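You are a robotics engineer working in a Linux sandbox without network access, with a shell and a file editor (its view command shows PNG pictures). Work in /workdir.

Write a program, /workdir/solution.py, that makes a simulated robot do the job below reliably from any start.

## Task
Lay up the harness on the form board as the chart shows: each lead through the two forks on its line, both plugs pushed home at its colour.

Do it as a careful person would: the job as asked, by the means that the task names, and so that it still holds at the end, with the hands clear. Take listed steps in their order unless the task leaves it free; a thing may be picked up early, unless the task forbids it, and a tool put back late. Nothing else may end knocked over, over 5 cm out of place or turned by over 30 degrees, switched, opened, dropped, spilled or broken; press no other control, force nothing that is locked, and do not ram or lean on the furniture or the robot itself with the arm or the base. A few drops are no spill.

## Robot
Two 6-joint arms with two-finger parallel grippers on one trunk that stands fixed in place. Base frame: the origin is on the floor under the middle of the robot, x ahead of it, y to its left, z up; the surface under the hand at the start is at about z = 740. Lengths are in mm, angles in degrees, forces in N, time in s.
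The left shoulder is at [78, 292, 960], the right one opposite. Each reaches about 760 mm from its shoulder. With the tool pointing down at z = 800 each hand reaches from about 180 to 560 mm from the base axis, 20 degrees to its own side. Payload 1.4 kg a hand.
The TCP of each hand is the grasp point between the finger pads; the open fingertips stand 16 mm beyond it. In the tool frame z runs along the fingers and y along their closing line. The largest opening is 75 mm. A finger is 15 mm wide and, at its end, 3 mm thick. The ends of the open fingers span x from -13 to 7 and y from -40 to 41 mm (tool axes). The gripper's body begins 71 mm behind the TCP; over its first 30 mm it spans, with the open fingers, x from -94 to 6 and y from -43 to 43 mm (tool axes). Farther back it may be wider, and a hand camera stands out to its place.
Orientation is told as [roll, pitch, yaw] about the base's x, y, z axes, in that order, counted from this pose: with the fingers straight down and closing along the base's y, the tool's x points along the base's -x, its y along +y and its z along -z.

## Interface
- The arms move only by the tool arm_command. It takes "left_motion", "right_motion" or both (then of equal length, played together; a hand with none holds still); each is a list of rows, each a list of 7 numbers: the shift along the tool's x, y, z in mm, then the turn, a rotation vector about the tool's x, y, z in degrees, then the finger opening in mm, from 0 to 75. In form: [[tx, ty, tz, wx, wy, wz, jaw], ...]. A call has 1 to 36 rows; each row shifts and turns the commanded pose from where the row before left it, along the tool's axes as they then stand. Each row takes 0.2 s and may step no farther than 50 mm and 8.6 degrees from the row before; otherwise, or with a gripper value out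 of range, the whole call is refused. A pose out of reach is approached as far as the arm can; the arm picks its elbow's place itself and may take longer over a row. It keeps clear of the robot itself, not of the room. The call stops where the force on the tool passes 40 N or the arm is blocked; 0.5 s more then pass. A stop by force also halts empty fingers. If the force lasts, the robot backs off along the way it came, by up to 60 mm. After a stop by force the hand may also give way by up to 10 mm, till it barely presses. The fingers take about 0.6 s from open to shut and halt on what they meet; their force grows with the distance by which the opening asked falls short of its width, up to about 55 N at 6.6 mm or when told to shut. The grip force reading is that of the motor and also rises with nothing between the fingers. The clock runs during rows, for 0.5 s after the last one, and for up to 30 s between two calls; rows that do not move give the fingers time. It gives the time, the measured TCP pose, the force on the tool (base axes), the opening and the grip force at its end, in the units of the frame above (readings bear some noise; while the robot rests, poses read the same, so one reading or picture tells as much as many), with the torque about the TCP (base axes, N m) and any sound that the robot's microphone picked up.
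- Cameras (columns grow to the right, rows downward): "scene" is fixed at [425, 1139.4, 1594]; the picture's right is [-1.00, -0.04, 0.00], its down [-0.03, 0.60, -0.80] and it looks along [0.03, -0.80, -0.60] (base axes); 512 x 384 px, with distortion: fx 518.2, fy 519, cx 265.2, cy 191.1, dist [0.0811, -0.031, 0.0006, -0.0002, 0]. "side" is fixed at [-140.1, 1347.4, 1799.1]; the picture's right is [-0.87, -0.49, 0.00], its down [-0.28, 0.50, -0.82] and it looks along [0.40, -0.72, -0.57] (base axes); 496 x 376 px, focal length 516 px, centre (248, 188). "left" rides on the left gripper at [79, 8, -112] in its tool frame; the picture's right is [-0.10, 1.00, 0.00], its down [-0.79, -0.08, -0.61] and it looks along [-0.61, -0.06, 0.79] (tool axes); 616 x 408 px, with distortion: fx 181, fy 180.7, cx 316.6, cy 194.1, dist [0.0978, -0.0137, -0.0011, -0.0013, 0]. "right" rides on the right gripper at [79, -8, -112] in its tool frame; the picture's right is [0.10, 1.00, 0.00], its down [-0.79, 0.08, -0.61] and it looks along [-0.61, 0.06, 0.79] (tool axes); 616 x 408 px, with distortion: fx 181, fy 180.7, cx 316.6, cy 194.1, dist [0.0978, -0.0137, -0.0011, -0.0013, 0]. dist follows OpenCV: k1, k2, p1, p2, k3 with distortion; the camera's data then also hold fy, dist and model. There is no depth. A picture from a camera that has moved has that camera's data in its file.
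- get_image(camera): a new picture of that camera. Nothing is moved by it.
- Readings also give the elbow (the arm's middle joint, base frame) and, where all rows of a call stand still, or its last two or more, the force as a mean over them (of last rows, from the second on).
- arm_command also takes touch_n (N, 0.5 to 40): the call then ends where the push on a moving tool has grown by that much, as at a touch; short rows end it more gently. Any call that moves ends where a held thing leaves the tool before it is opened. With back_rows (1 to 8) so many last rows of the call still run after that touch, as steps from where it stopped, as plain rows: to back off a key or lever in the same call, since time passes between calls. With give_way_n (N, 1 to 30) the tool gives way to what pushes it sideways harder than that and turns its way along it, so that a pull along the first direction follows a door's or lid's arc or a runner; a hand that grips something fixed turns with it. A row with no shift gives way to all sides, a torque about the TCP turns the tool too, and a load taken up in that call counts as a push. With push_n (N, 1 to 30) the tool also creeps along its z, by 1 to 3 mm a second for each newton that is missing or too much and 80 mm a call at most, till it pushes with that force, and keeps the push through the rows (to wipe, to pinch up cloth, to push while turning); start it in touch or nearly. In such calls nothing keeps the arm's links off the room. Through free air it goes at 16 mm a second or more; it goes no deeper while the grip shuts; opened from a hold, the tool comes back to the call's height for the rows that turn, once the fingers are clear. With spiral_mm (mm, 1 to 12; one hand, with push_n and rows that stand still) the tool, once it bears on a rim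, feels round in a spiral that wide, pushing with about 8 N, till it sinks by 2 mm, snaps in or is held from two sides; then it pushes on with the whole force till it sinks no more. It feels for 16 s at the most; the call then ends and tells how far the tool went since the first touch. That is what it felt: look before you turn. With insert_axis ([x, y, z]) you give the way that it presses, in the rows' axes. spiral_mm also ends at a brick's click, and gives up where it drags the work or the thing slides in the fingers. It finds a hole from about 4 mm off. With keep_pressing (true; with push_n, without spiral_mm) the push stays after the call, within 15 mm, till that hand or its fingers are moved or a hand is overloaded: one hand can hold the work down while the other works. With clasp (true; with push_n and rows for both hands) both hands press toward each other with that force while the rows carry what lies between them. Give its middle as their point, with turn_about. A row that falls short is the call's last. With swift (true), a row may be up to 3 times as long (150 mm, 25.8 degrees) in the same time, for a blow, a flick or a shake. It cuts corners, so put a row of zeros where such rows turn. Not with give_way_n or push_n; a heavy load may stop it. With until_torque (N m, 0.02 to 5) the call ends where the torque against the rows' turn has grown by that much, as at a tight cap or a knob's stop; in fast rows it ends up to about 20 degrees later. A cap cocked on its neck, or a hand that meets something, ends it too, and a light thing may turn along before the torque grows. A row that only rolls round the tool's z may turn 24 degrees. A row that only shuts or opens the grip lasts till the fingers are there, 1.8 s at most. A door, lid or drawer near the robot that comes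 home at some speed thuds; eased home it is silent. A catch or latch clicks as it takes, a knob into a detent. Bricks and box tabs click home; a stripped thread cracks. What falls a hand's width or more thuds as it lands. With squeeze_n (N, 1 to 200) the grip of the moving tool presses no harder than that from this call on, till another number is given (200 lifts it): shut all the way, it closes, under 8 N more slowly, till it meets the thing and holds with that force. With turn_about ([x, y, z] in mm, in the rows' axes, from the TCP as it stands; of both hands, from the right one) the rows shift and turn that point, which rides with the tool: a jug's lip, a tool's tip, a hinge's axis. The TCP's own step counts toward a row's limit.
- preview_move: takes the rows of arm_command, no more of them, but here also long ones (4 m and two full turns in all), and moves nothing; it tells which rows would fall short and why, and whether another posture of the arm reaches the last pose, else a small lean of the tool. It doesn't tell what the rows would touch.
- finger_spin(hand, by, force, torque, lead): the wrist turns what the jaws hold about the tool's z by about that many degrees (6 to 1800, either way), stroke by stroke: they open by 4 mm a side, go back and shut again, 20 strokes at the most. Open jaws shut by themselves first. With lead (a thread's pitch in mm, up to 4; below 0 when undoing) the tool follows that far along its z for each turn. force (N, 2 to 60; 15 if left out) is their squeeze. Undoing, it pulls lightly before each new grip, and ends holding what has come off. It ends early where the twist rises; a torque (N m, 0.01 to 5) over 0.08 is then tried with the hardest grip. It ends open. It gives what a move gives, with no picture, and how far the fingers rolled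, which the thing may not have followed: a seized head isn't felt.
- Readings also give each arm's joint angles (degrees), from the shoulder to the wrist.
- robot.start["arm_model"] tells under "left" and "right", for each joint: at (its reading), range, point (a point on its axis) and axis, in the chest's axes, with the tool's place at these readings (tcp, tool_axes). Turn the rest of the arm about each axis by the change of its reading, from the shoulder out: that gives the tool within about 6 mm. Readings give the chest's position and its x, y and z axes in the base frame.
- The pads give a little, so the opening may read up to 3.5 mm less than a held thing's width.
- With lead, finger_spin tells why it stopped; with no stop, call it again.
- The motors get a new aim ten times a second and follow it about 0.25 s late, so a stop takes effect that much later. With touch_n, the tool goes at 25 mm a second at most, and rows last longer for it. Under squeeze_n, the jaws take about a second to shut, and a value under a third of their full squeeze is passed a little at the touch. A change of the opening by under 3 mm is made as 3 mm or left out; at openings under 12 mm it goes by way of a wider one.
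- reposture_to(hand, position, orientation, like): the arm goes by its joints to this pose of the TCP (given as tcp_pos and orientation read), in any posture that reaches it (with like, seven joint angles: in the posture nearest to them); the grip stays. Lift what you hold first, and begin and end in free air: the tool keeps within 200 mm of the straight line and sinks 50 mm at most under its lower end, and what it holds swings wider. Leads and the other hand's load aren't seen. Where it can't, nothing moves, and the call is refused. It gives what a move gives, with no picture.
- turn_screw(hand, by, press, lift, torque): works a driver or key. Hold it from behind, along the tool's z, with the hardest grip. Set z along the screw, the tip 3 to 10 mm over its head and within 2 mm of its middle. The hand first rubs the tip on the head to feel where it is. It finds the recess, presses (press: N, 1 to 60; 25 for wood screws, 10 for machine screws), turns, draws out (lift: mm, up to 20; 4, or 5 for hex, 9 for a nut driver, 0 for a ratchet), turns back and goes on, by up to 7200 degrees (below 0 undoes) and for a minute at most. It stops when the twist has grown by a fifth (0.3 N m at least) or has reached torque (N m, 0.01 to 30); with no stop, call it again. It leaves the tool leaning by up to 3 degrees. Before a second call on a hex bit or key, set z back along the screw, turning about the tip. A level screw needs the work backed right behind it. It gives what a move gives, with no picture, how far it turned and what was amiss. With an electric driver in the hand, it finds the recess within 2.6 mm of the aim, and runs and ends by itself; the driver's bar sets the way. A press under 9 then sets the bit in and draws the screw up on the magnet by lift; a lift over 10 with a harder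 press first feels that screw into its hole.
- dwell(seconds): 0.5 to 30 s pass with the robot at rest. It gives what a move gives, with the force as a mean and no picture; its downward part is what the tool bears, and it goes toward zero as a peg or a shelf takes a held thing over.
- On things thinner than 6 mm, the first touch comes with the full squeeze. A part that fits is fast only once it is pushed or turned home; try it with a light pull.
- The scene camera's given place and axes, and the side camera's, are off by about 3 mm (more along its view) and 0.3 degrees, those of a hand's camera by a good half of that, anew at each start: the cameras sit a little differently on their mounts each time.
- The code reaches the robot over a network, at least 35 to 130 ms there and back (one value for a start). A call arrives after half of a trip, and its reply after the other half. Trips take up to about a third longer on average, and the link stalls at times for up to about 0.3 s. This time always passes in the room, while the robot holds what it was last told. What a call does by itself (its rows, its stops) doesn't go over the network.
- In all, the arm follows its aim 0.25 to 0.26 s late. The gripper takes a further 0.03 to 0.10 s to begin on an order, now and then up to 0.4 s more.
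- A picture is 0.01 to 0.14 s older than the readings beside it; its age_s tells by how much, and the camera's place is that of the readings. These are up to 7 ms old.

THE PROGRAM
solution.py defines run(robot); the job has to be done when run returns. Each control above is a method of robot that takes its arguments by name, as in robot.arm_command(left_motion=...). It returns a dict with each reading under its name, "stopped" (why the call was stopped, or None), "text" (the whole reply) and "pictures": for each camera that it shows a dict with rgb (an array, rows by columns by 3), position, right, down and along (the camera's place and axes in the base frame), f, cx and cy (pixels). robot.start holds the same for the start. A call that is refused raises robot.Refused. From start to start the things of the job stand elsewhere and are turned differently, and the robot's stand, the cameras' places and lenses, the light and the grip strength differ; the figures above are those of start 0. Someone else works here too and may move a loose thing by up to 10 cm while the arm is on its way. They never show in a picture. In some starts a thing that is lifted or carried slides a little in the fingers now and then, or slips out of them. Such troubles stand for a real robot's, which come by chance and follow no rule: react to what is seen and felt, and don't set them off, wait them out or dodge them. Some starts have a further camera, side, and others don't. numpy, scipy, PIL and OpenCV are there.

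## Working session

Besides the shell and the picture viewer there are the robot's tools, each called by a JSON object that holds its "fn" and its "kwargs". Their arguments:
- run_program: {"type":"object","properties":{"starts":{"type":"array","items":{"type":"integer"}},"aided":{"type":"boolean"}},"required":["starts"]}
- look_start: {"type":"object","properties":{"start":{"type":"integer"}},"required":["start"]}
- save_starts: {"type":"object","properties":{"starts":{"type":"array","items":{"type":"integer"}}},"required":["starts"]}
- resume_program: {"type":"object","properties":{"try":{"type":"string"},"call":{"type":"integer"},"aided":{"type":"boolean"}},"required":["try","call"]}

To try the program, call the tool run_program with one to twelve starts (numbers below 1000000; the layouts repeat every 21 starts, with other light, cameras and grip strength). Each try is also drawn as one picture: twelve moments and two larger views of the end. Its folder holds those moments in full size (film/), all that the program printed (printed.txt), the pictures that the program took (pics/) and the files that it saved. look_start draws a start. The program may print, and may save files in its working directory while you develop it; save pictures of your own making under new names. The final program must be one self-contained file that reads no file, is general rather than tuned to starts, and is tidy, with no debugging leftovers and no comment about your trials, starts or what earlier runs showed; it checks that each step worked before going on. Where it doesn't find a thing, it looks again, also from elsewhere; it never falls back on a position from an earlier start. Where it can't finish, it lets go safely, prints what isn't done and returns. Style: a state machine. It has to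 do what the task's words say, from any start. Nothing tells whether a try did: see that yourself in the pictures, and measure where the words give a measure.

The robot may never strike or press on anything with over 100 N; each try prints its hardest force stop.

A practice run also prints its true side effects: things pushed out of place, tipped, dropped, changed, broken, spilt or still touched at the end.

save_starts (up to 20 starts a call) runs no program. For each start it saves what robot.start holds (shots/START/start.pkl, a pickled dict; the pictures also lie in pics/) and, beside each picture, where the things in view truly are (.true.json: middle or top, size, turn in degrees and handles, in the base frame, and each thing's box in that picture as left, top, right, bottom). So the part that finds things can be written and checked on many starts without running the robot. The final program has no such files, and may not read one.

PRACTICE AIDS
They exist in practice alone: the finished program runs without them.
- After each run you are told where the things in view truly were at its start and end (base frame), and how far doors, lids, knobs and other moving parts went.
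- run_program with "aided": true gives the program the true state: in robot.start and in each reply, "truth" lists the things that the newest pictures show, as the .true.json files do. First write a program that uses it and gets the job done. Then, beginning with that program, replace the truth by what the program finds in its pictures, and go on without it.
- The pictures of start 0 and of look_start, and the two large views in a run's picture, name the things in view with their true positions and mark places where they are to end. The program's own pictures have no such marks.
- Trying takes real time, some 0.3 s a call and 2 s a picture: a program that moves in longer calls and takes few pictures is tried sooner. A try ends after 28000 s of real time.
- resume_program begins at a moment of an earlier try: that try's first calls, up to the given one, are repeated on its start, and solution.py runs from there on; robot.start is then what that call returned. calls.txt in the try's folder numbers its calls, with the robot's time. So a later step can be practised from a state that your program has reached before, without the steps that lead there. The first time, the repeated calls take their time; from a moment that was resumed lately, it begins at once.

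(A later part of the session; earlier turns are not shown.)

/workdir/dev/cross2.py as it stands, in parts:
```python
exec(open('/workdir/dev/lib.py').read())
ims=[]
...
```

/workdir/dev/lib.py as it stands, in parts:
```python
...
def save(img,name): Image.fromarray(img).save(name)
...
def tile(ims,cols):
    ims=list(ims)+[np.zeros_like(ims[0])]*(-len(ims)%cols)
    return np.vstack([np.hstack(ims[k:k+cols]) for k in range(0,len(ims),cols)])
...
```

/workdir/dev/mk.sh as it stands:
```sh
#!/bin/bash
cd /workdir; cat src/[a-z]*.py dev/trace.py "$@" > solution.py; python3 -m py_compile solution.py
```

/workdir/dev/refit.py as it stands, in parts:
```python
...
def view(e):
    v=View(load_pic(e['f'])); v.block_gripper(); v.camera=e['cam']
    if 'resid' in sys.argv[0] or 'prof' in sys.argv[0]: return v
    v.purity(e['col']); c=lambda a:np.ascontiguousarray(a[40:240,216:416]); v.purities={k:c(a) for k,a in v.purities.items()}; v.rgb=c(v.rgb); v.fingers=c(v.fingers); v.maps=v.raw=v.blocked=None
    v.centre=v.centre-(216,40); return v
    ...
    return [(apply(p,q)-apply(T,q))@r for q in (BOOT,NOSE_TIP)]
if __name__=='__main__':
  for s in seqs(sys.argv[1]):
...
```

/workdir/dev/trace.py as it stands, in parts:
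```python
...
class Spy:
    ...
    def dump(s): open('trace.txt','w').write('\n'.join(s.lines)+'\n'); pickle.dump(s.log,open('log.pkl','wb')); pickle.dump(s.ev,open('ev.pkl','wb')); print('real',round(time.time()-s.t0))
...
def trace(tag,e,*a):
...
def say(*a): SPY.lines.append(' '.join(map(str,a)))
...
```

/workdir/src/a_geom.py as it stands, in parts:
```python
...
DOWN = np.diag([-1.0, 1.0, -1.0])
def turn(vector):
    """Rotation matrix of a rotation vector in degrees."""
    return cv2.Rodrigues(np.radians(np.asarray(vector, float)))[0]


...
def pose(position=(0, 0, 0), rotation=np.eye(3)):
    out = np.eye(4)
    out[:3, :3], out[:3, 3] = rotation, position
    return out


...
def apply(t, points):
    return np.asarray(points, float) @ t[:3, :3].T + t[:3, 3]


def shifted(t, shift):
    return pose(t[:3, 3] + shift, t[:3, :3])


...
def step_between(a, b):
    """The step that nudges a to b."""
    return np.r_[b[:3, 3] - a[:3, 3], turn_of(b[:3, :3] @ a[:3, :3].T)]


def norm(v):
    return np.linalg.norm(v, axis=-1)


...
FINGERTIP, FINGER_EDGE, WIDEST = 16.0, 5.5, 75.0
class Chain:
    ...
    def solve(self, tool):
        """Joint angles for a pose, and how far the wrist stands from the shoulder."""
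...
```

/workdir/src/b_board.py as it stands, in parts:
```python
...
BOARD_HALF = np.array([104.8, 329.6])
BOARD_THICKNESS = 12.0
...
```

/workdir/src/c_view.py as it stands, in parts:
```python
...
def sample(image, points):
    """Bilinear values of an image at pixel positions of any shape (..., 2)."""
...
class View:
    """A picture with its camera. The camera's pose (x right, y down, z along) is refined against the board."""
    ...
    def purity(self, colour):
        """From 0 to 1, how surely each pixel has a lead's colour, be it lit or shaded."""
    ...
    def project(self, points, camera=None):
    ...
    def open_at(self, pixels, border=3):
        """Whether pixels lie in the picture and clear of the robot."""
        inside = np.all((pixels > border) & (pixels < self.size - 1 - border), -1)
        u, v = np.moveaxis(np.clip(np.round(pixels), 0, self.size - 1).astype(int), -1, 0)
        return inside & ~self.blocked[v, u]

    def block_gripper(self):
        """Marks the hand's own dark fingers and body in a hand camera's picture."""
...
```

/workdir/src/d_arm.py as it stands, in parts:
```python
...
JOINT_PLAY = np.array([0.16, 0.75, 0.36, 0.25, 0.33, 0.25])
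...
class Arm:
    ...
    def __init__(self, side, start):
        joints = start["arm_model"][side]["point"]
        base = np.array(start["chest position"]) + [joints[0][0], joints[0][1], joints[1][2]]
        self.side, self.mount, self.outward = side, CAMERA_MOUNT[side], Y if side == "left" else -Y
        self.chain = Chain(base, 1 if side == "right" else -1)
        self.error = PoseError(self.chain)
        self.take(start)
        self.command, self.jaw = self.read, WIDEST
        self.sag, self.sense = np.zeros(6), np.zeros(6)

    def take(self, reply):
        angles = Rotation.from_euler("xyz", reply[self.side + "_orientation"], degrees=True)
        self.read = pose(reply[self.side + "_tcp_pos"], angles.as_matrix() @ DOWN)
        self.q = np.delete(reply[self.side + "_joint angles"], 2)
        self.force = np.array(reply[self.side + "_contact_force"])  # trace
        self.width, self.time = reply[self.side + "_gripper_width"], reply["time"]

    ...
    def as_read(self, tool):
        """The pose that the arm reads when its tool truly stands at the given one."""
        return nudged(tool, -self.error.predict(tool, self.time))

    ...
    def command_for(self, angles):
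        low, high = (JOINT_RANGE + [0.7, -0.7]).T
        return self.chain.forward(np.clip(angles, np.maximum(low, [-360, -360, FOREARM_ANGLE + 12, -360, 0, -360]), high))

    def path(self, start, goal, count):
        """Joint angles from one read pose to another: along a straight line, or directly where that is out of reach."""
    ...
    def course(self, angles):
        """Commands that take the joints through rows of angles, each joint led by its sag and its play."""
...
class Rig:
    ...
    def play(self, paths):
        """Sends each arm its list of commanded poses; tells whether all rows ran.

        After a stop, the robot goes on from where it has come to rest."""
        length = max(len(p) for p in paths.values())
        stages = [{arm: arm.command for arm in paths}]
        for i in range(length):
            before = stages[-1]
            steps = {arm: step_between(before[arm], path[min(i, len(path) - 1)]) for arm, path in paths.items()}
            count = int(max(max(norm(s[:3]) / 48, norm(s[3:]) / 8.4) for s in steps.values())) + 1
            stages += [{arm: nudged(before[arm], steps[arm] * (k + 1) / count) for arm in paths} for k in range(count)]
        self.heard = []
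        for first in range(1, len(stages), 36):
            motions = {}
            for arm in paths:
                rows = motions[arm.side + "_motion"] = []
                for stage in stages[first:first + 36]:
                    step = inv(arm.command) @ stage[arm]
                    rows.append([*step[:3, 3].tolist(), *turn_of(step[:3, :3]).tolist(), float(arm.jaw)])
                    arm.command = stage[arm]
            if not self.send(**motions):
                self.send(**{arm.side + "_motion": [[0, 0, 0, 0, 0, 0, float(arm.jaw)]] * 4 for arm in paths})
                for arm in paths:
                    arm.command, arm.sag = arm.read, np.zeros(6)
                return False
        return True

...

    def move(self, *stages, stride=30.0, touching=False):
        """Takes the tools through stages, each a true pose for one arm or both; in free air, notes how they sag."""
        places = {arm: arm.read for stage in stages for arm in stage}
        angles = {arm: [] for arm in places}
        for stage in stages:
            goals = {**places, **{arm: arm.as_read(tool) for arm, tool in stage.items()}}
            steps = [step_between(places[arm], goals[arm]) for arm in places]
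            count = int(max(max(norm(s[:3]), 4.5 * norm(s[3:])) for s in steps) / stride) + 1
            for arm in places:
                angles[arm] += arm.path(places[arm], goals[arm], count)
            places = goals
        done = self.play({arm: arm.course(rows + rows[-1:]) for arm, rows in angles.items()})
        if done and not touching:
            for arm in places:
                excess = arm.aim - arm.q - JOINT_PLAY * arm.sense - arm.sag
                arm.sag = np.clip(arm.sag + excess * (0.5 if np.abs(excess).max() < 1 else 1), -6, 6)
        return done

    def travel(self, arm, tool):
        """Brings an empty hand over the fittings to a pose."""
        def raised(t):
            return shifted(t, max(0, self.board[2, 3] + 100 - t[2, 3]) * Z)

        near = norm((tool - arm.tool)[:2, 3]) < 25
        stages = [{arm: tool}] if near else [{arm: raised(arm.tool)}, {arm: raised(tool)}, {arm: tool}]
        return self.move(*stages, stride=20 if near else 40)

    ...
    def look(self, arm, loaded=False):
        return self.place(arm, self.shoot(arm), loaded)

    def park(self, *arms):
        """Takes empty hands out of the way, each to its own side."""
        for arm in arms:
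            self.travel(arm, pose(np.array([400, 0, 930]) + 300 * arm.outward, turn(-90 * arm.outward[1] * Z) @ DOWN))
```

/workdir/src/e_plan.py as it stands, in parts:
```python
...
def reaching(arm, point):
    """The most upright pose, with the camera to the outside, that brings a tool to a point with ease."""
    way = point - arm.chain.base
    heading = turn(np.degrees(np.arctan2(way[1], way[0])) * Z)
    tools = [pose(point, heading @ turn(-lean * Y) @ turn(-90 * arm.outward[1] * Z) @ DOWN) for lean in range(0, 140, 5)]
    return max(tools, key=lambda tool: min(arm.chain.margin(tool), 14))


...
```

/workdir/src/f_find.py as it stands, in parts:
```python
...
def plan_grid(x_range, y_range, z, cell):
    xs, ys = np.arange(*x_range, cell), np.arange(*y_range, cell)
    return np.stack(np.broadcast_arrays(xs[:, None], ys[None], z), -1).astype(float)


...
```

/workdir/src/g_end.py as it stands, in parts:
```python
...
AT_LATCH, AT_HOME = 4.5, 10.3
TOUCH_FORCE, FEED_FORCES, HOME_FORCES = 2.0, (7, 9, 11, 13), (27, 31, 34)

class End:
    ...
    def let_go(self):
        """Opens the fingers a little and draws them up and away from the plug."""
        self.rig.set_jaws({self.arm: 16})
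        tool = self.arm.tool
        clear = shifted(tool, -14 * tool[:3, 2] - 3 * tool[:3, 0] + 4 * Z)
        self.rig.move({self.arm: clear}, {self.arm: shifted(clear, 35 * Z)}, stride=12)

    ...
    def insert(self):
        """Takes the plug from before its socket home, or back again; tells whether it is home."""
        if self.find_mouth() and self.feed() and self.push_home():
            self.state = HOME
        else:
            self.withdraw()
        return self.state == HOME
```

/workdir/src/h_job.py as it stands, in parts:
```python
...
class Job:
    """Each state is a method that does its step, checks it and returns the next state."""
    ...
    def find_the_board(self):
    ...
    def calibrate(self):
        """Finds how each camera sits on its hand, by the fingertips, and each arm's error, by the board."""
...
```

View /workdir/tmp/m.png

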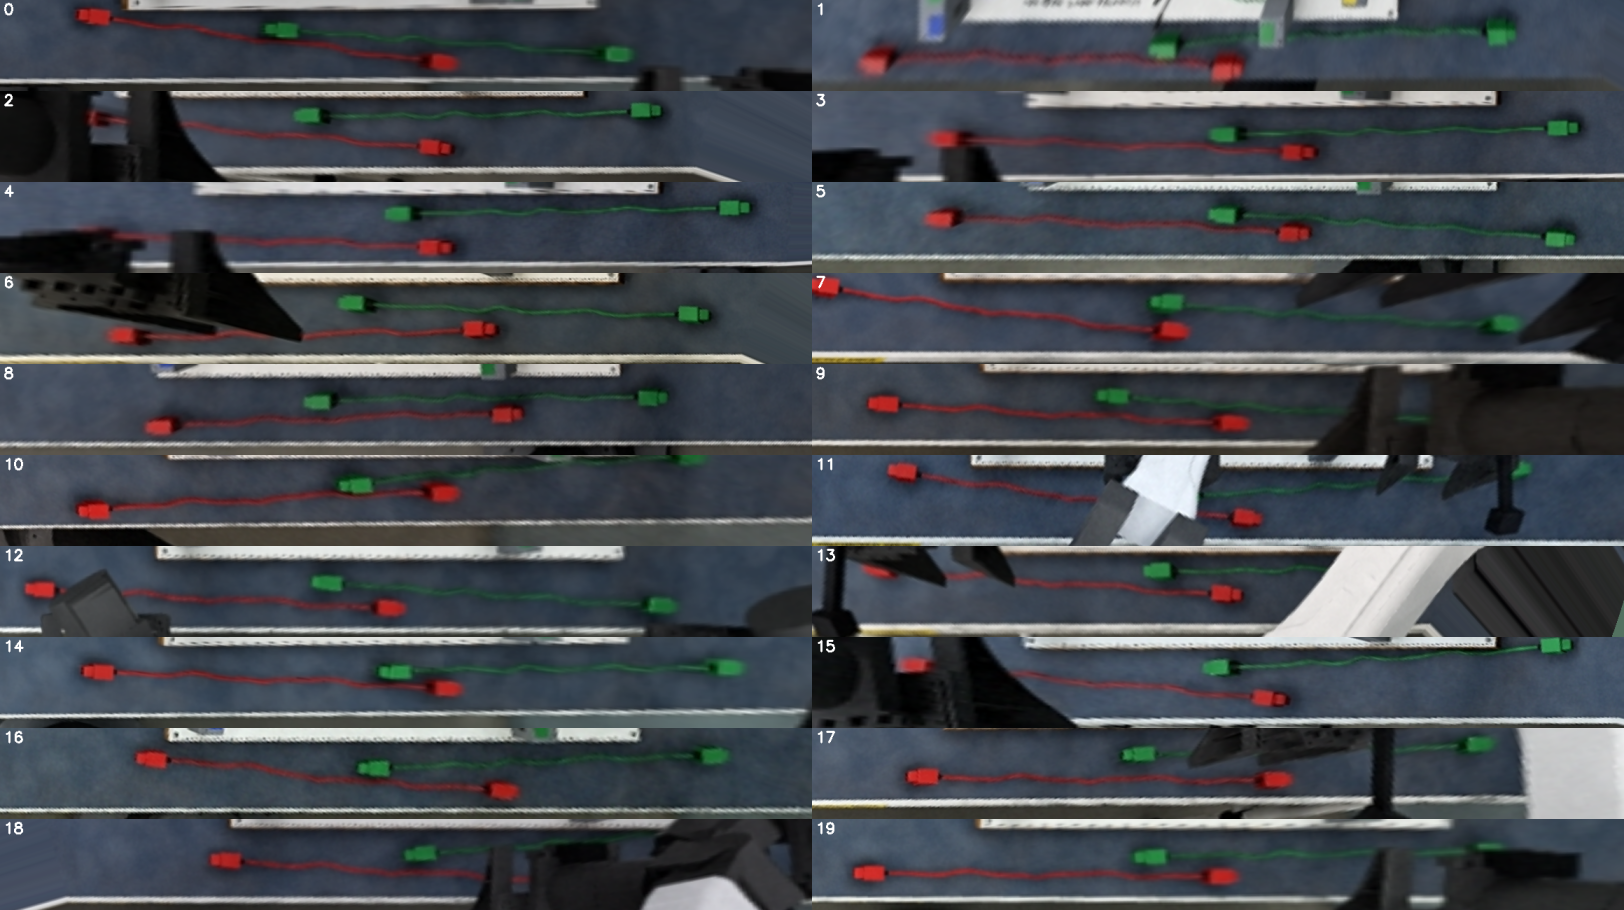

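```bash
cd /workdir; python3 - <<'E'
import re
p='src/d_arm.py'; s=open(p).read()
s=s.replace("""        self.command, self.jaw = self.read, WIDEST
""","""        self.command, self.jaw, self.adrift = self.read, WIDEST, True
""")
s=s.replace("""                for arm in paths:
                    arm.command, arm.sag = arm.read, np.zeros(6)
                return False
""","""                for arm in paths:
                    arm.command, arm.sag, arm.adrift = arm.read, np.zeros(6), True
                return False
""")
a=s.index("    def move(self"); b=s.index("    def travel(self")
s=s[:a]+'''    def reposture(self, arm, angles):
        """Sends an arm by its joints to given angles. That also settles its command, which a stop leaves adrift."""
        command = arm.command_for(angles)
        orientation = Rotation.from_matrix(command[:3, :3] @ DOWN).as_euler("xyz", degrees=True)
        try:
            reply = self.robot.reposture_to(hand=arm.side, position=command[:3, 3].tolist(), orientation=orientation.tolist(),
                                            like=np.insert(angles, 2, 0).tolist())
        except self.robot.Refused as e:
            trace("refused", None, e)
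            return
        arm.take(reply)
        arm.adrift = bool(reply["stopped"])
        arm.command, arm.sag = arm.read if arm.adrift else command, np.zeros(6)

    def move(self, *stages, stride=30.0, touching=False):
        """Takes the tools through stages, each a true pose for one arm or both; in free air, notes how they sag."""
        arms = [arm for arm in self.arms if any(arm in stage for stage in stages)]
        for arm in arms:
            if arm.adrift and not touching:
                self.reposture(arm, arm.chain.solve(arm.read)[0])
        places = {arm: arm.read for arm in arms}
        angles = {arm: [arm.chain.solve(arm.read)[0]] * 2 for arm in arms}
        for stage in stages:
            goals = {**places, **{arm: arm.as_read(tool) for arm, tool in stage.items()}}
            steps = [step_between(places[arm], goals[arm]) for arm in arms]
            count = int(max(max(norm(s[:3]), 4.5 * norm(s[3:])) for s in steps) / stride) + 1
            for arm in arms:
                angles[arm] += arm.path(places[arm], goals[arm], count)
            places = goals
        paths = {}
        for arm in arms:
            rows = np.array(angles[arm] + 2 * angles[arm][-1:])
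            paths[arm] = arm.course((rows[:-2] + 2 * rows[1:-1] + rows[2:]) / 4 if stride > 8 else rows[2:-1])
        done = self.play(paths)
        for arm in arms:
            if done and not touching:
                arm.sag = np.clip((arm.sag + arm.aim - arm.q - JOINT_PLAY * arm.sense) / 2, -2, 2)
                trace("settle", None, f"{arm.side} sag {arm.sag}")
        return done

'''+s[b:]
s=s.replace('''        for arm in arms:
            self.travel(arm, pose(np.array([400, 0, 930]) + 300 * arm.outward, turn(-90 * arm.outward[1] * Z) @ DOWN))
''','''        for arm in arms:
            tool = pose(np.array([400, 0, 930]) + 300 * arm.outward, turn(-90 * arm.outward[1] * Z) @ DOWN)
            if not (self.travel(arm, tool) or self.travel(arm, tool)):
                self.reposture(arm, arm.chain.solve(tool)[0])
''')
open(p,'w').write(s)
p='src/g_end.py'; s=open(p).read()
s=s.replace("(27, 31, 34)","(28, 33, 38, 43)")
s=s.replace("""{self.arm: shifted(clear, 35 * Z)}, stride=12)""","""{self.arm: shifted(clear, 35 * Z)}, stride=12, touching=True)""")
open(p,'w').write(s)
E
cat > dev/e24.py <<'E'


def run(robot):
    robot=Spy(robot); job=Job(robot); rig=job.rig
    job.find_the_board(); job.calibrate()
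    V=[]
    for y in (400,200):
        rig.move({arm:reaching(arm,np.array([660,rig.board[1,3],860.])+y*arm.outward) for arm in rig.arms})
        for arm in rig.arms:
            v=rig.look(arm); V.append((v.raw.astype(np.uint8),v.camera,v.focal,v.centre,v.dist,v.placed,v.doubt)); say(v.counts,v.doubt)
    pickle.dump((rig.board,V),open('views.pkl','wb'))
    robot.dump()
E
bash dev/mk.sh dev/e24.py
```

```text
(no output)
```

{"fn": "run_program", "kwargs": {"starts": [0,1,2,3,4,5,6,7,8,9,10,11], "aided": true}}

```text
start 0: the program ran to its end; ended at 17 s after 15 calls; force stops 0; side effects: none; picture: runs/029_start0/film.png
truly, at the start (base frame, mm): red lead middle [383.0, 181.0, 743.0]; red plug middle [416.0, 424.0, 747.0], turned -8.0 degrees; red plug middle [350.0, -61.0, 747.0], turned 172.0 degrees; blue lead middle [689.0, -54.0, 743.0]; blue plug middle [744.0, 248.0, 747.0], turned -9.0 degrees; blue plug middle [648.0, -358.0, 747.0], turned 170.0 degrees; yellow lead middle [694.0, 65.0, 743.0]; yellow plug middle [698.0, 355.0, 747.0], turned -10.0 degrees; yellow plug middle [715.0, -224.0, 747.0], turned 167.0 degrees; green lead middle [379.0, -75.0, 743.0]; green plug middle [396.0, 160.0, 747.0], turned -4.0 degrees; green plug middle [361.0, -309.0, 747.0], turned 176.0 degrees
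truly, at the end (base frame, mm): red lead middle [383.0, 181.0, 743.0]; red plug middle [416.0, 424.0, 747.0], turned -8.0 degrees; red plug middle [350.0, -61.0, 747.0], turned 172.0 degrees; blue lead middle [689.0, -54.0, 743.0]; blue plug middle [744.0, 248.0, 747.0], turned -9.0 degrees; blue plug middle [648.0, -358.0, 747.0], turned 170.0 degrees; yellow lead middle [694.0, 65.0, 743.0]; yellow plug middle [698.0, 355.0, 747.0], turned -10.0 degrees; yellow plug middle [715.0, -224.0, 747.0], turned 167.0 degrees; green lead middle [379.0, -75.0, 743.0]; green plug middle [396.0, 160.0, 747.0], turned -4.0 degrees; green plug middle [361.0, -309.0, 747.0], turned 176.0 degrees; lay-up chart middle [885.0, 141.0, 830.0], turned -98.0 degrees; tape roll middle [940.0, -380.0, 749.0], turned -90.0 degrees; parts bin middle [875.0, 610.0, 790.0], turned -92.0 degrees; wire coil middle [890.0, -525.0, 753.0], turned -39.0 degrees
real 22

start 1: the program ran to its end; ended at 18 s after 15 calls; force stops 0; side effects: none; picture: runs/029_start1/film.png
truly, at the start (base frame, mm): red lead middle [360.0, 209.0, 743.0]; red plug middle [366.0, 454.0, 747.0], turned -1.0 degrees; red plug middle [354.0, -36.0, 747.0], turned 179.0 degrees; blue lead middle [660.0, -74.0, 743.0]; blue plug middle [661.0, 233.0, 747.0], turned 0.0 degrees; blue plug middle [658.0, -381.0, 747.0], turned 180.0 degrees; yellow lead middle [749.0, 187.0, 743.0]; yellow plug middle [784.0, 482.0, 747.0], turned -7.0 degrees; yellow plug middle [713.0, -108.0, 747.0], turned 173.0 degrees; green lead middle [393.0, -187.0, 743.0]; green plug middle [384.0, 48.0, 747.0], turned 2.0 degrees; green plug middle [402.0, -422.0, 747.0], turned -178.0 degrees
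truly, at the end (base frame, mm): red lead middle [360.0, 209.0, 743.0]; red plug middle [354.0, -36.0, 747.0], turned 179.0 degrees; blue lead middle [660.0, -74.0, 743.0]; blue plug middle [661.0, 233.0, 747.0], turned 0.0 degrees; blue plug middle [658.0, -381.0, 747.0], turned 180.0 degrees; yellow lead middle [749.0, 187.0, 743.0]; yellow plug middle [784.0, 482.0, 747.0], turned -7.0 degrees; yellow plug middle [713.0, -108.0, 747.0], turned 173.0 degrees; green lead middle [393.0, -187.0, 743.0]; green plug middle [384.0, 48.0, 747.0], turned 2.0 degrees; green plug middle [402.0, -422.0, 747.0], turned -178.0 degrees; lay-up chart middle [868.0, 47.0, 830.0], turned -86.0 degrees; tape roll middle [940.0, -380.0, 749.0], turned -90.0 degrees; parts bin middle [875.0, 610.0, 790.0], turned -92.0 degrees; wire coil middle [890.0, -525.0, 753.0], turned -39.0 degrees
real 28

start 2: the program ran to its end; ended at 17 s after 16 calls; force stops 0; side effects: none; picture: runs/029_start2/film.png
truly, at the start (base frame, mm): red lead middle [374.0, 177.0, 743.0]; red plug middle [395.0, 421.0, 747.0], turned -5.0 degrees; red plug middle [353.0, -67.0, 747.0], turned 175.0 degrees; blue lead middle [719.0, -2.0, 743.0]; blue plug middle [671.0, 300.0, 747.0], turned 9.0 degrees; blue plug middle [749.0, -307.0, 747.0], turned -172.0 degrees; yellow lead middle [700.0, 225.0, 743.0]; yellow plug middle [688.0, 521.0, 747.0], turned 1.0 degrees; yellow plug middle [699.0, -71.0, 747.0], turned -179.0 degrees; green lead middle [401.0, -130.0, 743.0]; green plug middle [398.0, 106.0, 747.0], turned 1.0 degrees; green plug middle [404.0, -365.0, 747.0], turned -179.0 degrees
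truly, at the end (base frame, mm): red lead middle [374.0, 177.0, 743.0]; red plug middle [395.0, 421.0, 747.0], turned -5.0 degrees; red plug middle [353.0, -67.0, 747.0], turned 175.0 degrees; blue lead middle [719.0, -2.0, 743.0]; blue plug middle [671.0, 300.0, 747.0], turned 9.0 degrees; blue plug middle [749.0, -307.0, 747.0], turned -172.0 degrees; yellow lead middle [700.0, 225.0, 743.0]; yellow plug middle [688.0, 521.0, 747.0], turned 1.0 degrees; yellow plug middle [699.0, -71.0, 747.0], turned -179.0 degrees; green lead middle [401.0, -130.0, 743.0]; green plug middle [398.0, 106.0, 747.0], turned 1.0 degrees; green plug middle [404.0, -365.0, 747.0], turned -179.0 degrees; lay-up chart middle [825.0, -35.0, 830.0], turned -91.0 degrees; tape roll middle [940.0, -380.0, 749.0], turned -90.0 degrees; parts bin middle [875.0, 610.0, 790.0], turned -92.0 degrees
real 28

start 3: the program ran to its end; ended at 17 s after 15 calls; force stops 0; side effects: none; picture: runs/029_start3/film.png
truly, at the start (base frame, mm): red lead middle [370.0, 97.0, 743.0]; red plug middle [380.0, 342.0, 747.0], turned -2.0 degrees; red plug middle [360.0, -148.0, 747.0], turned 178.0 degrees; blue lead middle [733.0, -159.0, 743.0]; blue plug middle [768.0, 145.0, 747.0], turned -6.0 degrees; blue plug middle [688.0, -460.0, 747.0], turned 177.0 degrees; yellow lead middle [690.0, 5.0, 743.0]; yellow plug middle [666.0, 299.0, 747.0], turned 7.0 degrees; yellow plug middle [765.0, -273.0, 748.0], turned -146.0 degrees; green lead middle [389.0, -286.0, 743.0]; green plug middle [385.0, -50.0, 747.0], turned 1.0 degrees; green plug middle [392.0, -521.0, 747.0], turned -179.0 degrees
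truly, at the end (base frame, mm): red lead middle [370.0, 97.0, 743.0]; red plug middle [380.0, 342.0, 747.0], turned -2.0 degrees; red plug middle [360.0, -148.0, 747.0], turned 178.0 degrees; blue lead middle [733.0, -159.0, 743.0]; blue plug middle [768.0, 145.0, 747.0], turned -6.0 degrees; blue plug middle [688.0, -460.0, 747.0], turned 177.0 degrees; yellow lead middle [690.0, 5.0, 743.0]; yellow plug middle [666.0, 299.0, 747.0], turned 7.0 degrees; yellow plug middle [765.0, -273.0, 748.0], turned -146.0 degrees; green lead middle [389.0, -286.0, 743.0]; green plug middle [385.0, -50.0, 747.0], turned 1.0 degrees; green plug middle [392.0, -521.0, 747.0], turned -179.0 degrees; lay-up chart middle [897.0, -167.0, 830.0], turned -81.0 degrees; tape roll middle [940.0, -530.0, 749.0], turned -90.0 degrees; parts bin middle [875.0, 460.0, 790.0], turned -92.0 degrees; wire coil middle [890.0, -675.0, 753.0], turned -39.0 degrees
real 27

start 4: the program ran to its end; ended at 18 s after 16 calls; force stops 0; side effects: none; picture: runs/029_start4/film.png
truly, at the start (base frame, mm): red lead middle [358.0, 186.0, 743.0]; red plug middle [367.0, 431.0, 747.0], turned -2.0 degrees; red plug middle [349.0, -59.0, 747.0], turned 178.0 degrees; blue lead middle [738.0, -118.0, 743.0]; blue plug middle [743.0, 185.0, 747.0], turned 8.0 degrees; blue plug middle [730.0, -423.0, 747.0], turned -178.0 degrees; yellow lead middle [731.0, 8.0, 744.0]; yellow plug middle [684.0, 299.0, 747.0], turned 8.0 degrees; yellow plug middle [763.0, -282.0, 747.0], turned 171.0 degrees; green lead middle [401.0, -250.0, 743.0]; green plug middle [397.0, -15.0, 747.0], turned 1.0 degrees; green plug middle [404.0, -485.0, 747.0], turned -179.0 degrees
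truly, at the end (base frame, mm): red lead middle [358.0, 186.0, 743.0]; red plug middle [367.0, 431.0, 747.0], turned -2.0 degrees; red plug middle [349.0, -59.0, 747.0], turned 178.0 degrees; blue lead middle [738.0, -118.0, 743.0]; blue plug middle [743.0, 185.0, 747.0], turned 8.0 degrees; blue plug middle [730.0, -423.0, 747.0], turned -178.0 degrees; yellow lead middle [731.0, 8.0, 744.0]; yellow plug middle [684.0, 299.0, 747.0], turned 8.0 degrees; yellow plug middle [763.0, -282.0, 747.0], turned 171.0 degrees; green lead middle [401.0, -250.0, 743.0]; green plug middle [397.0, -15.0, 747.0], turned 1.0 degrees; green plug middle [404.0, -485.0, 747.0], turned -179.0 degrees; lay-up chart middle [915.0, -30.0, 830.0], turned -81.0 degrees; tape roll middle [940.0, -480.0, 749.0], turned -90.0 degrees; parts bin middle [875.0, 510.0, 790.0], turned -92.0 degrees; wire coil middle [890.0, -625.0, 753.0], turned -39.0 degrees
real 30

start 5: the program ran to its end; ended at 17 s after 15 calls; force stops 0; side effects: none; picture: runs/029_start5/film.png
truly, at the start (base frame, mm): red lead middle [374.0, 105.0, 743.0]; red plug middle [384.0, 350.0, 747.0], turned -2.0 degrees; red plug middle [364.0, -140.0, 747.0], turned 178.0 degrees; blue lead middle [718.0, -138.0, 743.0]; blue plug middle [738.0, 168.0, 747.0], turned 0.0 degrees; blue plug middle [699.0, -444.0, 747.0], turned 176.0 degrees; yellow lead middle [737.0, 90.0, 744.0]; yellow plug middle [721.0, 381.0, 747.0], turned -4.0 degrees; yellow plug middle [740.0, -194.0, 747.0], turned 156.0 degrees; green lead middle [373.0, -282.0, 743.0]; green plug middle [390.0, -47.0, 747.0], turned -4.0 degrees; green plug middle [356.0, -516.0, 747.0], turned 176.0 degrees
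truly, at the end (base frame, mm): red lead middle [374.0, 105.0, 743.0]; red plug middle [384.0, 350.0, 747.0], turned -2.0 degrees; red plug middle [364.0, -140.0, 747.0], turned 178.0 degrees; blue lead middle [718.0, -138.0, 743.0]; blue plug middle [738.0, 168.0, 747.0], turned 0.0 degrees; blue plug middle [699.0, -444.0, 747.0], turned 176.0 degrees; yellow lead middle [737.0, 90.0, 744.0]; yellow plug middle [721.0, 381.0, 747.0], turned -4.0 degrees; yellow plug middle [740.0, -194.0, 747.0], turned 156.0 degrees; green lead middle [373.0, -282.0, 743.0]; green plug middle [390.0, -47.0, 747.0], turned -4.0 degrees; green plug middle [356.0, -516.0, 747.0], turned 176.0 degrees; lay-up chart middle [903.0, -29.0, 830.0], turned -88.0 degrees; tape roll middle [940.0, -530.0, 749.0], turned -90.0 degrees; parts bin middle [875.0, 460.0, 790.0], turned -92.0 degrees; wire coil middle [890.0, -675.0, 753.0], turned -39.0 degrees
real 21

start 6: the program ran to its end; ended at 17 s after 15 calls; force stops 0; side effects: none; picture: runs/029_start6/film.png
truly, at the start (base frame, mm): red lead middle [355.0, 114.0, 743.0]; red plug middle [351.0, 359.0, 747.0], turned 1.0 degrees; red plug middle [359.0, -131.0, 747.0], turned -179.0 degrees; blue lead middle [703.0, -48.0, 743.0]; blue plug middle [729.0, 258.0, 747.0], turned -5.0 degrees; blue plug middle [678.0, -354.0, 747.0], turned 175.0 degrees; yellow lead middle [745.0, 137.0, 743.0]; yellow plug middle [740.0, 434.0, 747.0], turned 1.0 degrees; yellow plug middle [749.0, -160.0, 747.0], turned -179.0 degrees; green lead middle [387.0, -196.0, 743.0]; green plug middle [395.0, 39.0, 747.0], turned -2.0 degrees; green plug middle [380.0, -431.0, 747.0], turned 178.0 degrees
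truly, at the end (base frame, mm): red lead middle [355.0, 114.0, 743.0]; red plug middle [351.0, 359.0, 747.0], turned 1.0 degrees; red plug middle [359.0, -131.0, 747.0], turned -179.0 degrees; blue lead middle [703.0, -48.0, 743.0]; blue plug middle [729.0, 258.0, 747.0], turned -5.0 degrees; blue plug middle [678.0, -354.0, 747.0], turned 175.0 degrees; yellow lead middle [745.0, 137.0, 743.0]; yellow plug middle [740.0, 434.0, 747.0], turned 1.0 degrees; yellow plug middle [749.0, -160.0, 747.0], turned -179.0 degrees; green lead middle [387.0, -196.0, 743.0]; green plug middle [395.0, 39.0, 747.0], turned -2.0 degrees; green plug middle [380.0, -431.0, 747.0], turned 178.0 degrees; lay-up chart middle [845.0, 116.0, 830.0], turned -89.0 degrees; tape roll middle [940.0, -430.0, 749.0], turned -90.0 degrees; parts bin middle [875.0, 560.0, 790.0], turned -92.0 degrees; wire coil middle [890.0, -575.0, 753.0], turned -39.0 degrees
real 28

start 7: the program ran to its end; ended at 17 s after 19 calls; force stops 0; side effects: none; picture: runs/029_start7/film.png
truly, at the start (base frame, mm): red lead middle [383.0, 303.0, 743.0]; red plug middle [414.0, 546.0, 747.0], turned -7.0 degrees; red plug middle [352.0, 60.0, 747.0], turned 173.0 degrees; blue lead middle [747.0, -28.0, 743.0]; blue plug middle [714.0, 277.0, 747.0], turned 3.0 degrees; blue plug middle [769.0, -333.0, 747.0], turned -175.0 degrees; yellow lead middle [726.0, 192.0, 744.0]; yellow plug middle [769.0, 482.0, 747.0], turned 0.0 degrees; yellow plug middle [696.0, -94.0, 747.0], turned -165.0 degrees; green lead middle [377.0, -171.0, 743.0]; green plug middle [392.0, 64.0, 747.0], turned -4.0 degrees; green plug middle [362.0, -405.0, 747.0], turned 176.0 degrees
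truly, at the end (base frame, mm): red lead middle [383.0, 303.0, 743.0]; red plug middle [414.0, 546.0, 747.0], turned -7.0 degrees; red plug middle [352.0, 60.0, 747.0], turned 173.0 degrees; blue lead middle [747.0, -28.0, 743.0]; blue plug middle [714.0, 277.0, 747.0], turned 3.0 degrees; blue plug middle [769.0, -333.0, 747.0], turned -175.0 degrees; yellow lead middle [726.0, 192.0, 744.0]; yellow plug middle [769.0, 482.0, 747.0], turned 0.0 degrees; yellow plug middle [696.0, -94.0, 747.0], turned -165.0 degrees; green lead middle [377.0, -171.0, 743.0]; green plug middle [392.0, 64.0, 747.0], turned -4.0 degrees; green plug middle [362.0, -405.0, 747.0], turned 176.0 degrees; lay-up chart middle [848.0, -26.0, 830.0], turned -84.0 degrees; tape roll middle [940.0, -380.0, 749.0], turned -90.0 degrees; parts bin middle [875.0, 610.0, 790.0], turned -92.0 degrees; wire coil middle [890.0, -525.0, 753.0], turned -39.0 degrees
real 31

start 8: the program ran to its end; ended at 17 s after 15 calls; force stops 0; side effects: none; picture: runs/029_start8/film.png
truly, at the start (base frame, mm): red lead middle [362.0, 79.0, 743.0]; red plug middle [354.0, 324.0, 747.0], turned 2.0 degrees; red plug middle [370.0, -166.0, 747.0], turned -178.0 degrees; blue lead middle [659.0, -195.0, 743.0]; blue plug middle [668.0, 112.0, 747.0], turned -2.0 degrees; blue plug middle [649.0, -502.0, 747.0], turned 178.0 degrees; yellow lead middle [744.0, 15.0, 743.0]; yellow plug middle [793.0, 308.0, 747.0], turned -9.0 degrees; yellow plug middle [696.0, -279.0, 747.0], turned 171.0 degrees; green lead middle [391.0, -138.0, 743.0]; green plug middle [389.0, 98.0, 747.0], turned 1.0 degrees; green plug middle [394.0, -373.0, 747.0], turned -179.0 degrees
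truly, at the end (base frame, mm): red lead middle [362.0, 79.0, 743.0]; red plug middle [354.0, 324.0, 747.0], turned 2.0 degrees; red plug middle [370.0, -166.0, 747.0], turned -178.0 degrees; blue lead middle [659.0, -195.0, 743.0]; blue plug middle [668.0, 112.0, 747.0], turned -2.0 degrees; blue plug middle [649.0, -502.0, 747.0], turned 178.0 degrees; yellow lead middle [744.0, 15.0, 743.0]; yellow plug middle [793.0, 308.0, 747.0], turned -9.0 degrees; yellow plug middle [696.0, -279.0, 747.0], turned 171.0 degrees; green lead middle [391.0, -138.0, 743.0]; green plug middle [389.0, 98.0, 747.0], turned 1.0 degrees; green plug middle [394.0, -373.0, 747.0], turned -179.0 degrees; lay-up chart middle [875.0, -18.0, 830.0], turned -86.0 degrees; tape roll middle [940.0, -430.0, 749.0], turned -90.0 degrees; parts bin middle [875.0, 560.0, 790.0], turned -92.0 degrees
real 21

start 9: the program ran to its end; ended at 18 s after 18 calls; force stops 0; side effects: none; picture: runs/029_start9/film.png
truly, at the start (base frame, mm): red lead middle [365.0, 224.0, 743.0]; red plug middle [378.0, 469.0, 747.0], turned -3.0 degrees; red plug middle [352.0, -20.0, 747.0], turned 177.0 degrees; blue lead middle [649.0, -125.0, 743.0]; blue plug middle [667.0, 182.0, 747.0], turned -3.0 degrees; blue plug middle [632.0, -432.0, 747.0], turned 177.0 degrees; yellow lead middle [707.0, 115.0, 743.0]; yellow plug middle [698.0, 412.0, 747.0], turned 2.0 degrees; yellow plug middle [716.0, -182.0, 747.0], turned -178.0 degrees; green lead middle [373.0, -90.0, 743.0]; green plug middle [390.0, 145.0, 747.0], turned -4.0 degrees; green plug middle [357.0, -325.0, 747.0], turned 176.0 degrees
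truly, at the end (base frame, mm): red lead middle [365.0, 224.0, 743.0]; red plug middle [378.0, 469.0, 747.0], turned -3.0 degrees; red plug middle [352.0, -20.0, 747.0], turned 177.0 degrees; blue lead middle [649.0, -125.0, 743.0]; blue plug middle [667.0, 182.0, 747.0], turned -3.0 degrees; blue plug middle [632.0, -432.0, 747.0], turned 177.0 degrees; yellow lead middle [707.0, 115.0, 743.0]; yellow plug middle [698.0, 412.0, 747.0], turned 2.0 degrees; yellow plug middle [716.0, -182.0, 747.0], turned -178.0 degrees; green lead middle [373.0, -90.0, 743.0]; green plug middle [390.0, 145.0, 747.0], turned -4.0 degrees; green plug middle [357.0, -325.0, 747.0], turned 176.0 degrees; lay-up chart middle [901.0, -133.0, 830.0], turned -94.0 degrees; tape roll middle [940.0, -430.0, 749.0], turned -90.0 degrees; parts bin middle [875.0, 560.0, 790.0], turned -92.0 degrees; wire coil middle [890.0, -575.0, 753.0], turned -39.0 degrees
real 25

start 10: the program ran to its end; ended at 18 s after 15 calls; force stops 0; side effects: none; picture: runs/029_start10/film.png
truly, at the start (base frame, mm): red lead middle [363.0, 188.0, 743.0]; red plug middle [352.0, 432.0, 747.0], turned 2.0 degrees; red plug middle [373.0, -57.0, 747.0], turned -178.0 degrees; blue lead middle [725.0, -45.0, 743.0]; blue plug middle [721.0, 263.0, 747.0], turned 1.0 degrees; blue plug middle [729.0, -352.0, 747.0], turned -179.0 degrees; yellow lead middle [698.0, 155.0, 743.0]; yellow plug middle [708.0, 452.0, 747.0], turned -2.0 degrees; yellow plug middle [689.0, -142.0, 747.0], turned 178.0 degrees; green lead middle [404.0, -172.0, 743.0]; green plug middle [386.0, 62.0, 747.0], turned 4.0 degrees; green plug middle [422.0, -407.0, 747.0], turned -176.0 degrees
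truly, at the end (base frame, mm): red lead middle [363.0, 188.0, 743.0]; red plug middle [352.0, 432.0, 747.0], turned 2.0 degrees; red plug middle [373.0, -57.0, 747.0], turned -178.0 degrees; blue lead middle [725.0, -45.0, 743.0]; blue plug middle [721.0, 263.0, 747.0], turned 1.0 degrees; blue plug middle [729.0, -352.0, 747.0], turned -179.0 degrees; yellow lead middle [698.0, 155.0, 743.0]; yellow plug middle [708.0, 452.0, 747.0], turned -2.0 degrees; yellow plug middle [689.0, -142.0, 747.0], turned 178.0 degrees; green lead middle [404.0, -172.0, 743.0]; green plug middle [386.0, 62.0, 747.0], turned 4.0 degrees; green plug middle [422.0, -407.0, 747.0], turned -176.0 degrees; lay-up chart middle [843.0, -24.0, 830.0], turned -77.0 degrees; tape roll middle [940.0, -430.0, 749.0], turned -90.0 degrees; parts bin middle [875.0, 560.0, 790.0], turned -92.0 degrees
real 28

start 11: the program ran to its end; ended at 16 s after 15 calls; force stops 0; side effects: none; picture: runs/029_start11/film.png
truly, at the start (base frame, mm): red lead middle [384.0, 182.0, 743.0]; red plug middle [415.0, 425.0, 747.0], turned -7.0 degrees; red plug middle [353.0, -62.0, 747.0], turned 173.0 degrees; blue lead middle [750.0, -56.0, 743.0]; blue plug middle [773.0, 244.0, 747.0], turned 12.0 degrees; blue plug middle [729.0, -361.0, 747.0], turned 175.0 degrees; yellow lead middle [678.0, 117.0, 743.0]; yellow plug middle [667.0, 414.0, 747.0], turned 2.0 degrees; yellow plug middle [688.0, -180.0, 747.0], turned -178.0 degrees; green lead middle [403.0, -213.0, 743.0]; green plug middle [383.0, 21.0, 747.0], turned 5.0 degrees; green plug middle [423.0, -448.0, 747.0], turned -175.0 degrees
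truly, at the end (base frame, mm): red lead middle [384.0, 182.0, 743.0]; red plug middle [415.0, 425.0, 747.0], turned -7.0 degrees; red plug middle [353.0, -62.0, 747.0], turned 173.0 degrees; blue lead middle [750.0, -56.0, 743.0]; blue plug middle [773.0, 244.0, 747.0], turned 12.0 degrees; blue plug middle [729.0, -361.0, 747.0], turned 175.0 degrees; yellow lead middle [678.0, 117.0, 743.0]; yellow plug middle [667.0, 414.0, 747.0], turned 2.0 degrees; yellow plug middle [688.0, -180.0, 747.0], turned -178.0 degrees; green lead middle [403.0, -213.0, 743.0]; green plug middle [383.0, 21.0, 747.0], turned 5.0 degrees; green plug middle [423.0, -448.0, 747.0], turned -175.0 degrees; lay-up chart middle [854.0, -58.0, 830.0], turned -78.0 degrees; tape roll middle [940.0, -430.0, 749.0], turned -90.0 degrees; parts bin middle [875.0, 560.0, 790.0], turned -92.0 degrees; wire coil middle [890.0, -575.0, 753.0], turned -39.0 degrees
real 25
```

```bash
cd /workdir; cat > dev/cross3.py <<'E'
exec(open('/workdir/dev/lib.py').read())
def views(d):
    board,V=pickle.load(open(f'/workdir/runs/{d}/views.pkl','rb')); out=[]
    for raw,cam,f,c,dist,placed,doubt in V:
        v=View(dict(rgb=raw,right=cam[:3,0],down=cam[:3,1],along=cam[:3,2],position=cam[:3,3],f=f[0],fy=f[1],cx=c[0],cy=c[1],dist=dist)); v.block_gripper(); v.placed=placed; out.append(v)
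    return board,out
if __name__=='__main__':
  ims=[]
  for s in sys.argv[1:]:
    board,V=views(f'029_start{s}')
    g=plan_grid((620,810),(board[1,3]-450,board[1,3]+550),743,1.0)
    for v in V[2:]:
        im=sample(v.raw,v.project(g)).astype(np.uint8)[::-1,::-1].copy()
        cv2.putText(im,f'{s} {v.placed}',(5,20),0,0.7,(255,255,255),2); ims.append(im)
  save(cv2.resize(tile(ims,2),None,fx=0.8,fy=0.8,interpolation=cv2.INTER_AREA),'/workdir/tmp/m.png')
E
python3 dev/cross3.py 0 2 3 4 5 6 7; cat runs/029_start6/trace.txt | cut -c1-150
```

```text
0 board  0.77
0 board  0.76
3 ~ left sag [-0.  -0.1  0.2 -0.2  0.1 -0.2]
3 ~ right sag [-0.  -0.   0.  -0.1  0.1 -0.1]
6 ~ left sag [-0.  -0.3  0.3 -0.2 -0.1 -0.2]
6 ~ right sag [-0.   0.1 -0.3  0.3 -0.  -0.2]
8 tips  [ 8.6 -0.3  6.7] [(254, 384), (252, 358)]
8 tips  [ 5.  -1.1 10.7] [(247, 390), (259, 361)]
9 ~ left sag [-0.  -0.2  0.3 -0.   0.  -0.2]
9 ~ right sag [-0.   0.  -0.2  0.3  0.1 -0.2]
10 ~ left sag [-0.  -0.1  0.1 -0.2  0.  -0.1]
10 ~ right sag [-0.1 -0.  -0.1 -0.1  0.1 -0. ]
(143, 180) 0.47697845058115174
(135, 172) 0.5747087359212817
13 ~ left sag [ 0.   0.1 -0.3  0.1  0.  -0.1]
13 ~ right sag [-0.   0.3 -0.5  0.2  0.  -0.1]
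(135, 147) 0.28894178743658244
(134, 140) 0.2880230545023814
```

View /workdir/tmp/m.png

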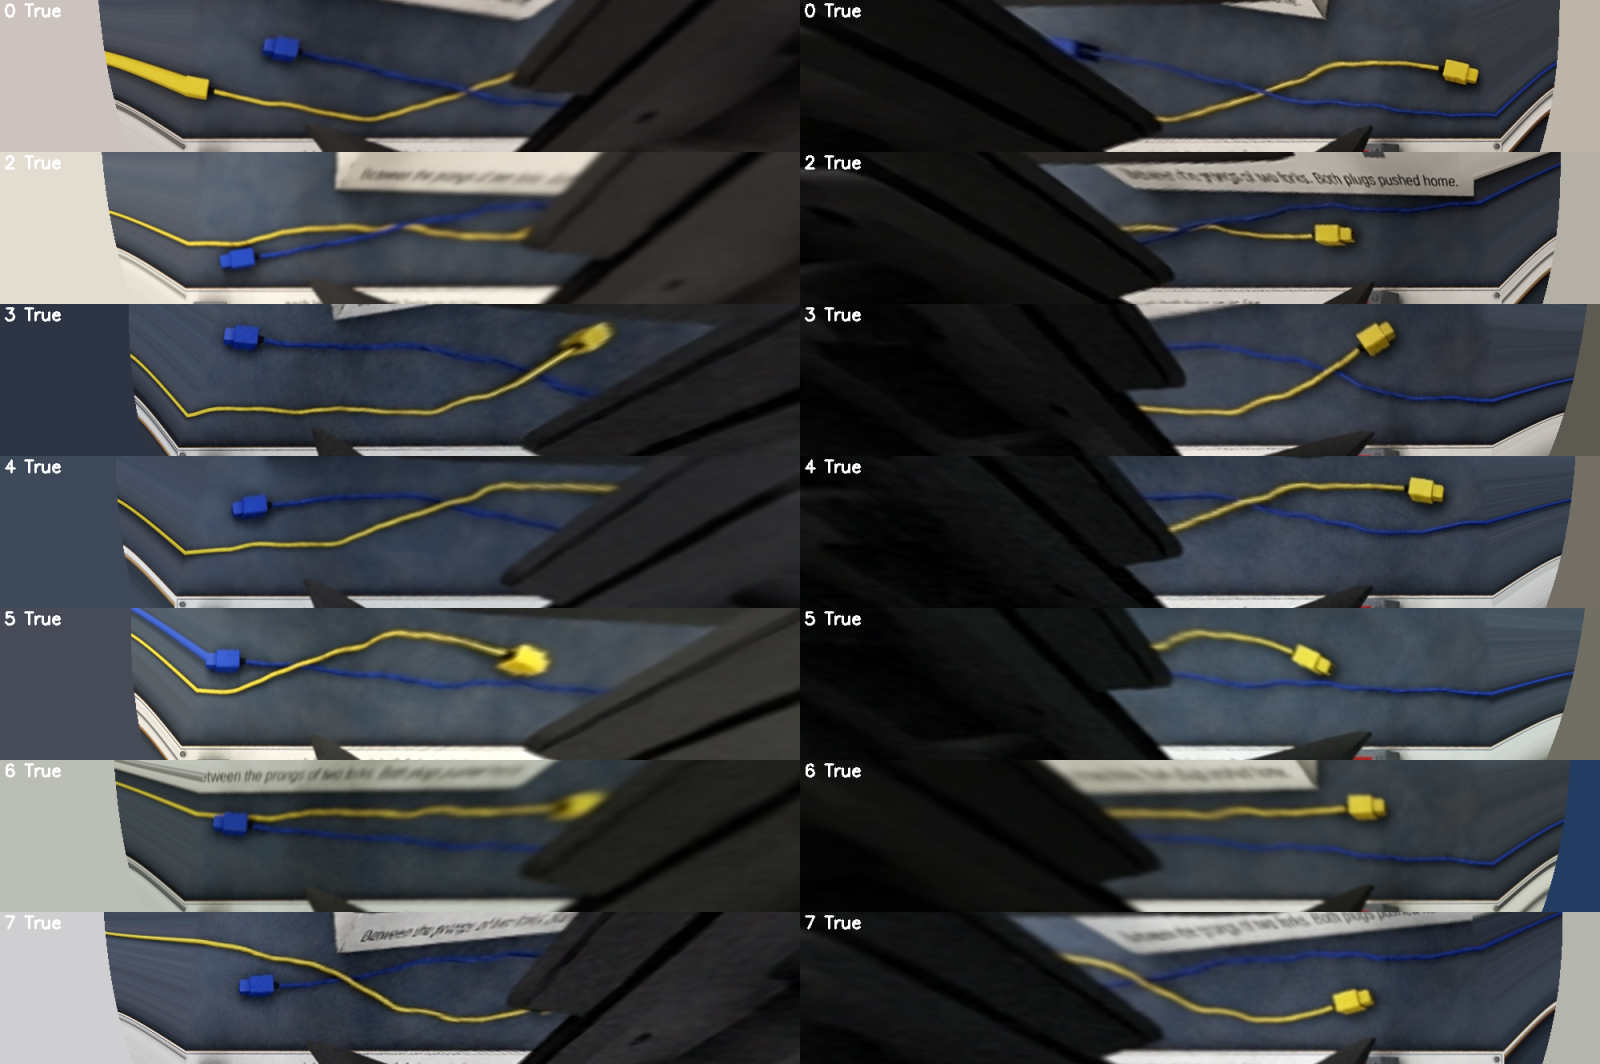

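```bash
cd /workdir; cat >> src/f_find.py <<'E'
def covering(view, board, colours):
    """Where two loose leads meet in a view: for each, from 0 to 1, how far it is broken off by the other."""
    grid = plan_grid((-230, 330), (-650, 650), 3 - BOARD_THICKNESS, 2.0)
    pixels = view.project(apply(board, grid))
    seen = view.open_at(pixels) & (norm(apply(board, grid) - view.camera[:3, 3]) < 1.9 * view.focal[0])
    seen &= np.any(np.abs(grid[..., :2]) > BOARD_HALF + 12, -1)
    rgb = sample(view.rgb, pixels)
    pure = [seen & (sample(view.purity(colour), pixels) > 0.7) for colour in colours]
    near = [cv2.dilate(mask.astype(np.uint8), np.ones((9, 9), np.uint8)) > 0 for mask in pure]
    cells = np.argwhere(near[0] & near[1])[:, ::-1]
    if not len(cells):
        return np.zeros(2)
    ground = np.median(rgb[seen & (near[0] | near[1])], 0)
    shares = (rgb - ground) @ np.linalg.pinv([np.median(rgb[mask], 0) - ground for mask in pure])
    ways = np.array([turn(angle * Z)[:2, 0] for angle in range(0, 180, 4)])
    lines = cells[:, None, None] + ways[:, None] * np.arange(-24, 25)[:, None]
    breaks = np.zeros(2)
    for i in (0, 1):
        wide = cv2.dilate(np.float32(shares[..., i] * near[i]), np.ones((3, 3), np.uint8))
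        profiles = sample(wide, lines).reshape(-1, lines.shape[2])
        arms = np.minimum(profiles[:, :12].mean(1), profiles[:, -12:].mean(1))
        best = profiles[np.argmax(arms + 0.3 * profiles.mean(1))]
        trace("cover", None, colours[i], arms.max().round(2), best.min().round(2))
        if arms.max() > 0.6:
            breaks[i] = np.clip(1 - best[12:-12].min() / arms.max(), 0, 1)
    return breaks


E
cat > dev/cross4.py <<'E'
__name__='x'
exec(open('/workdir/dev/cross3.py').read())
import time
def trace(*a): pass
for s in range(12):
    board,V=views(f'029_start{s}'); t=time.time()
    print(s,*[covering(v,board,('blue','yellow')).round(1) for v in V],round(time.time()-t,1))
E
python3 dev/cross4.py
```

```text
0 [0. 0.] [0. 0.] [0. 0.] [1. 0.] 0.3
1 [0. 0.] [0. 0.] [0. 0.] [0. 0.] 0.2
2 [0.  0.3] [0. 0.] [1.  0.1] [0. 0.] 0.3
3 [0. 0.] [0. 0.] [0. 0.] [0.9 0. ] 0.3
4 [0. 0.] [0. 0.] [0. 0.] [0. 0.] 0.3
5 [0. 0.] [0. 0.] [0.8 0.1] [0. 0.] 0.3
6 [0. 0.] [0. 0.] [1. 1.] [0. 0.] 0.3
7 [0. 0.] [0. 0.] [1.  0.2] [0. 0.] 0.2
8 [0. 0.] [0. 0.] [0. 0.] [0. 0.] 0.2
9 [0. 0.] [0. 0.] [0. 0.] [0. 0.] 0.2
10 [0.  0.3] [0. 0.] [0.  0.1] [0. 0.] 0.3
11 [0. 0.] [0. 0.] [0. 0.] [0. 0.] 0.3
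```

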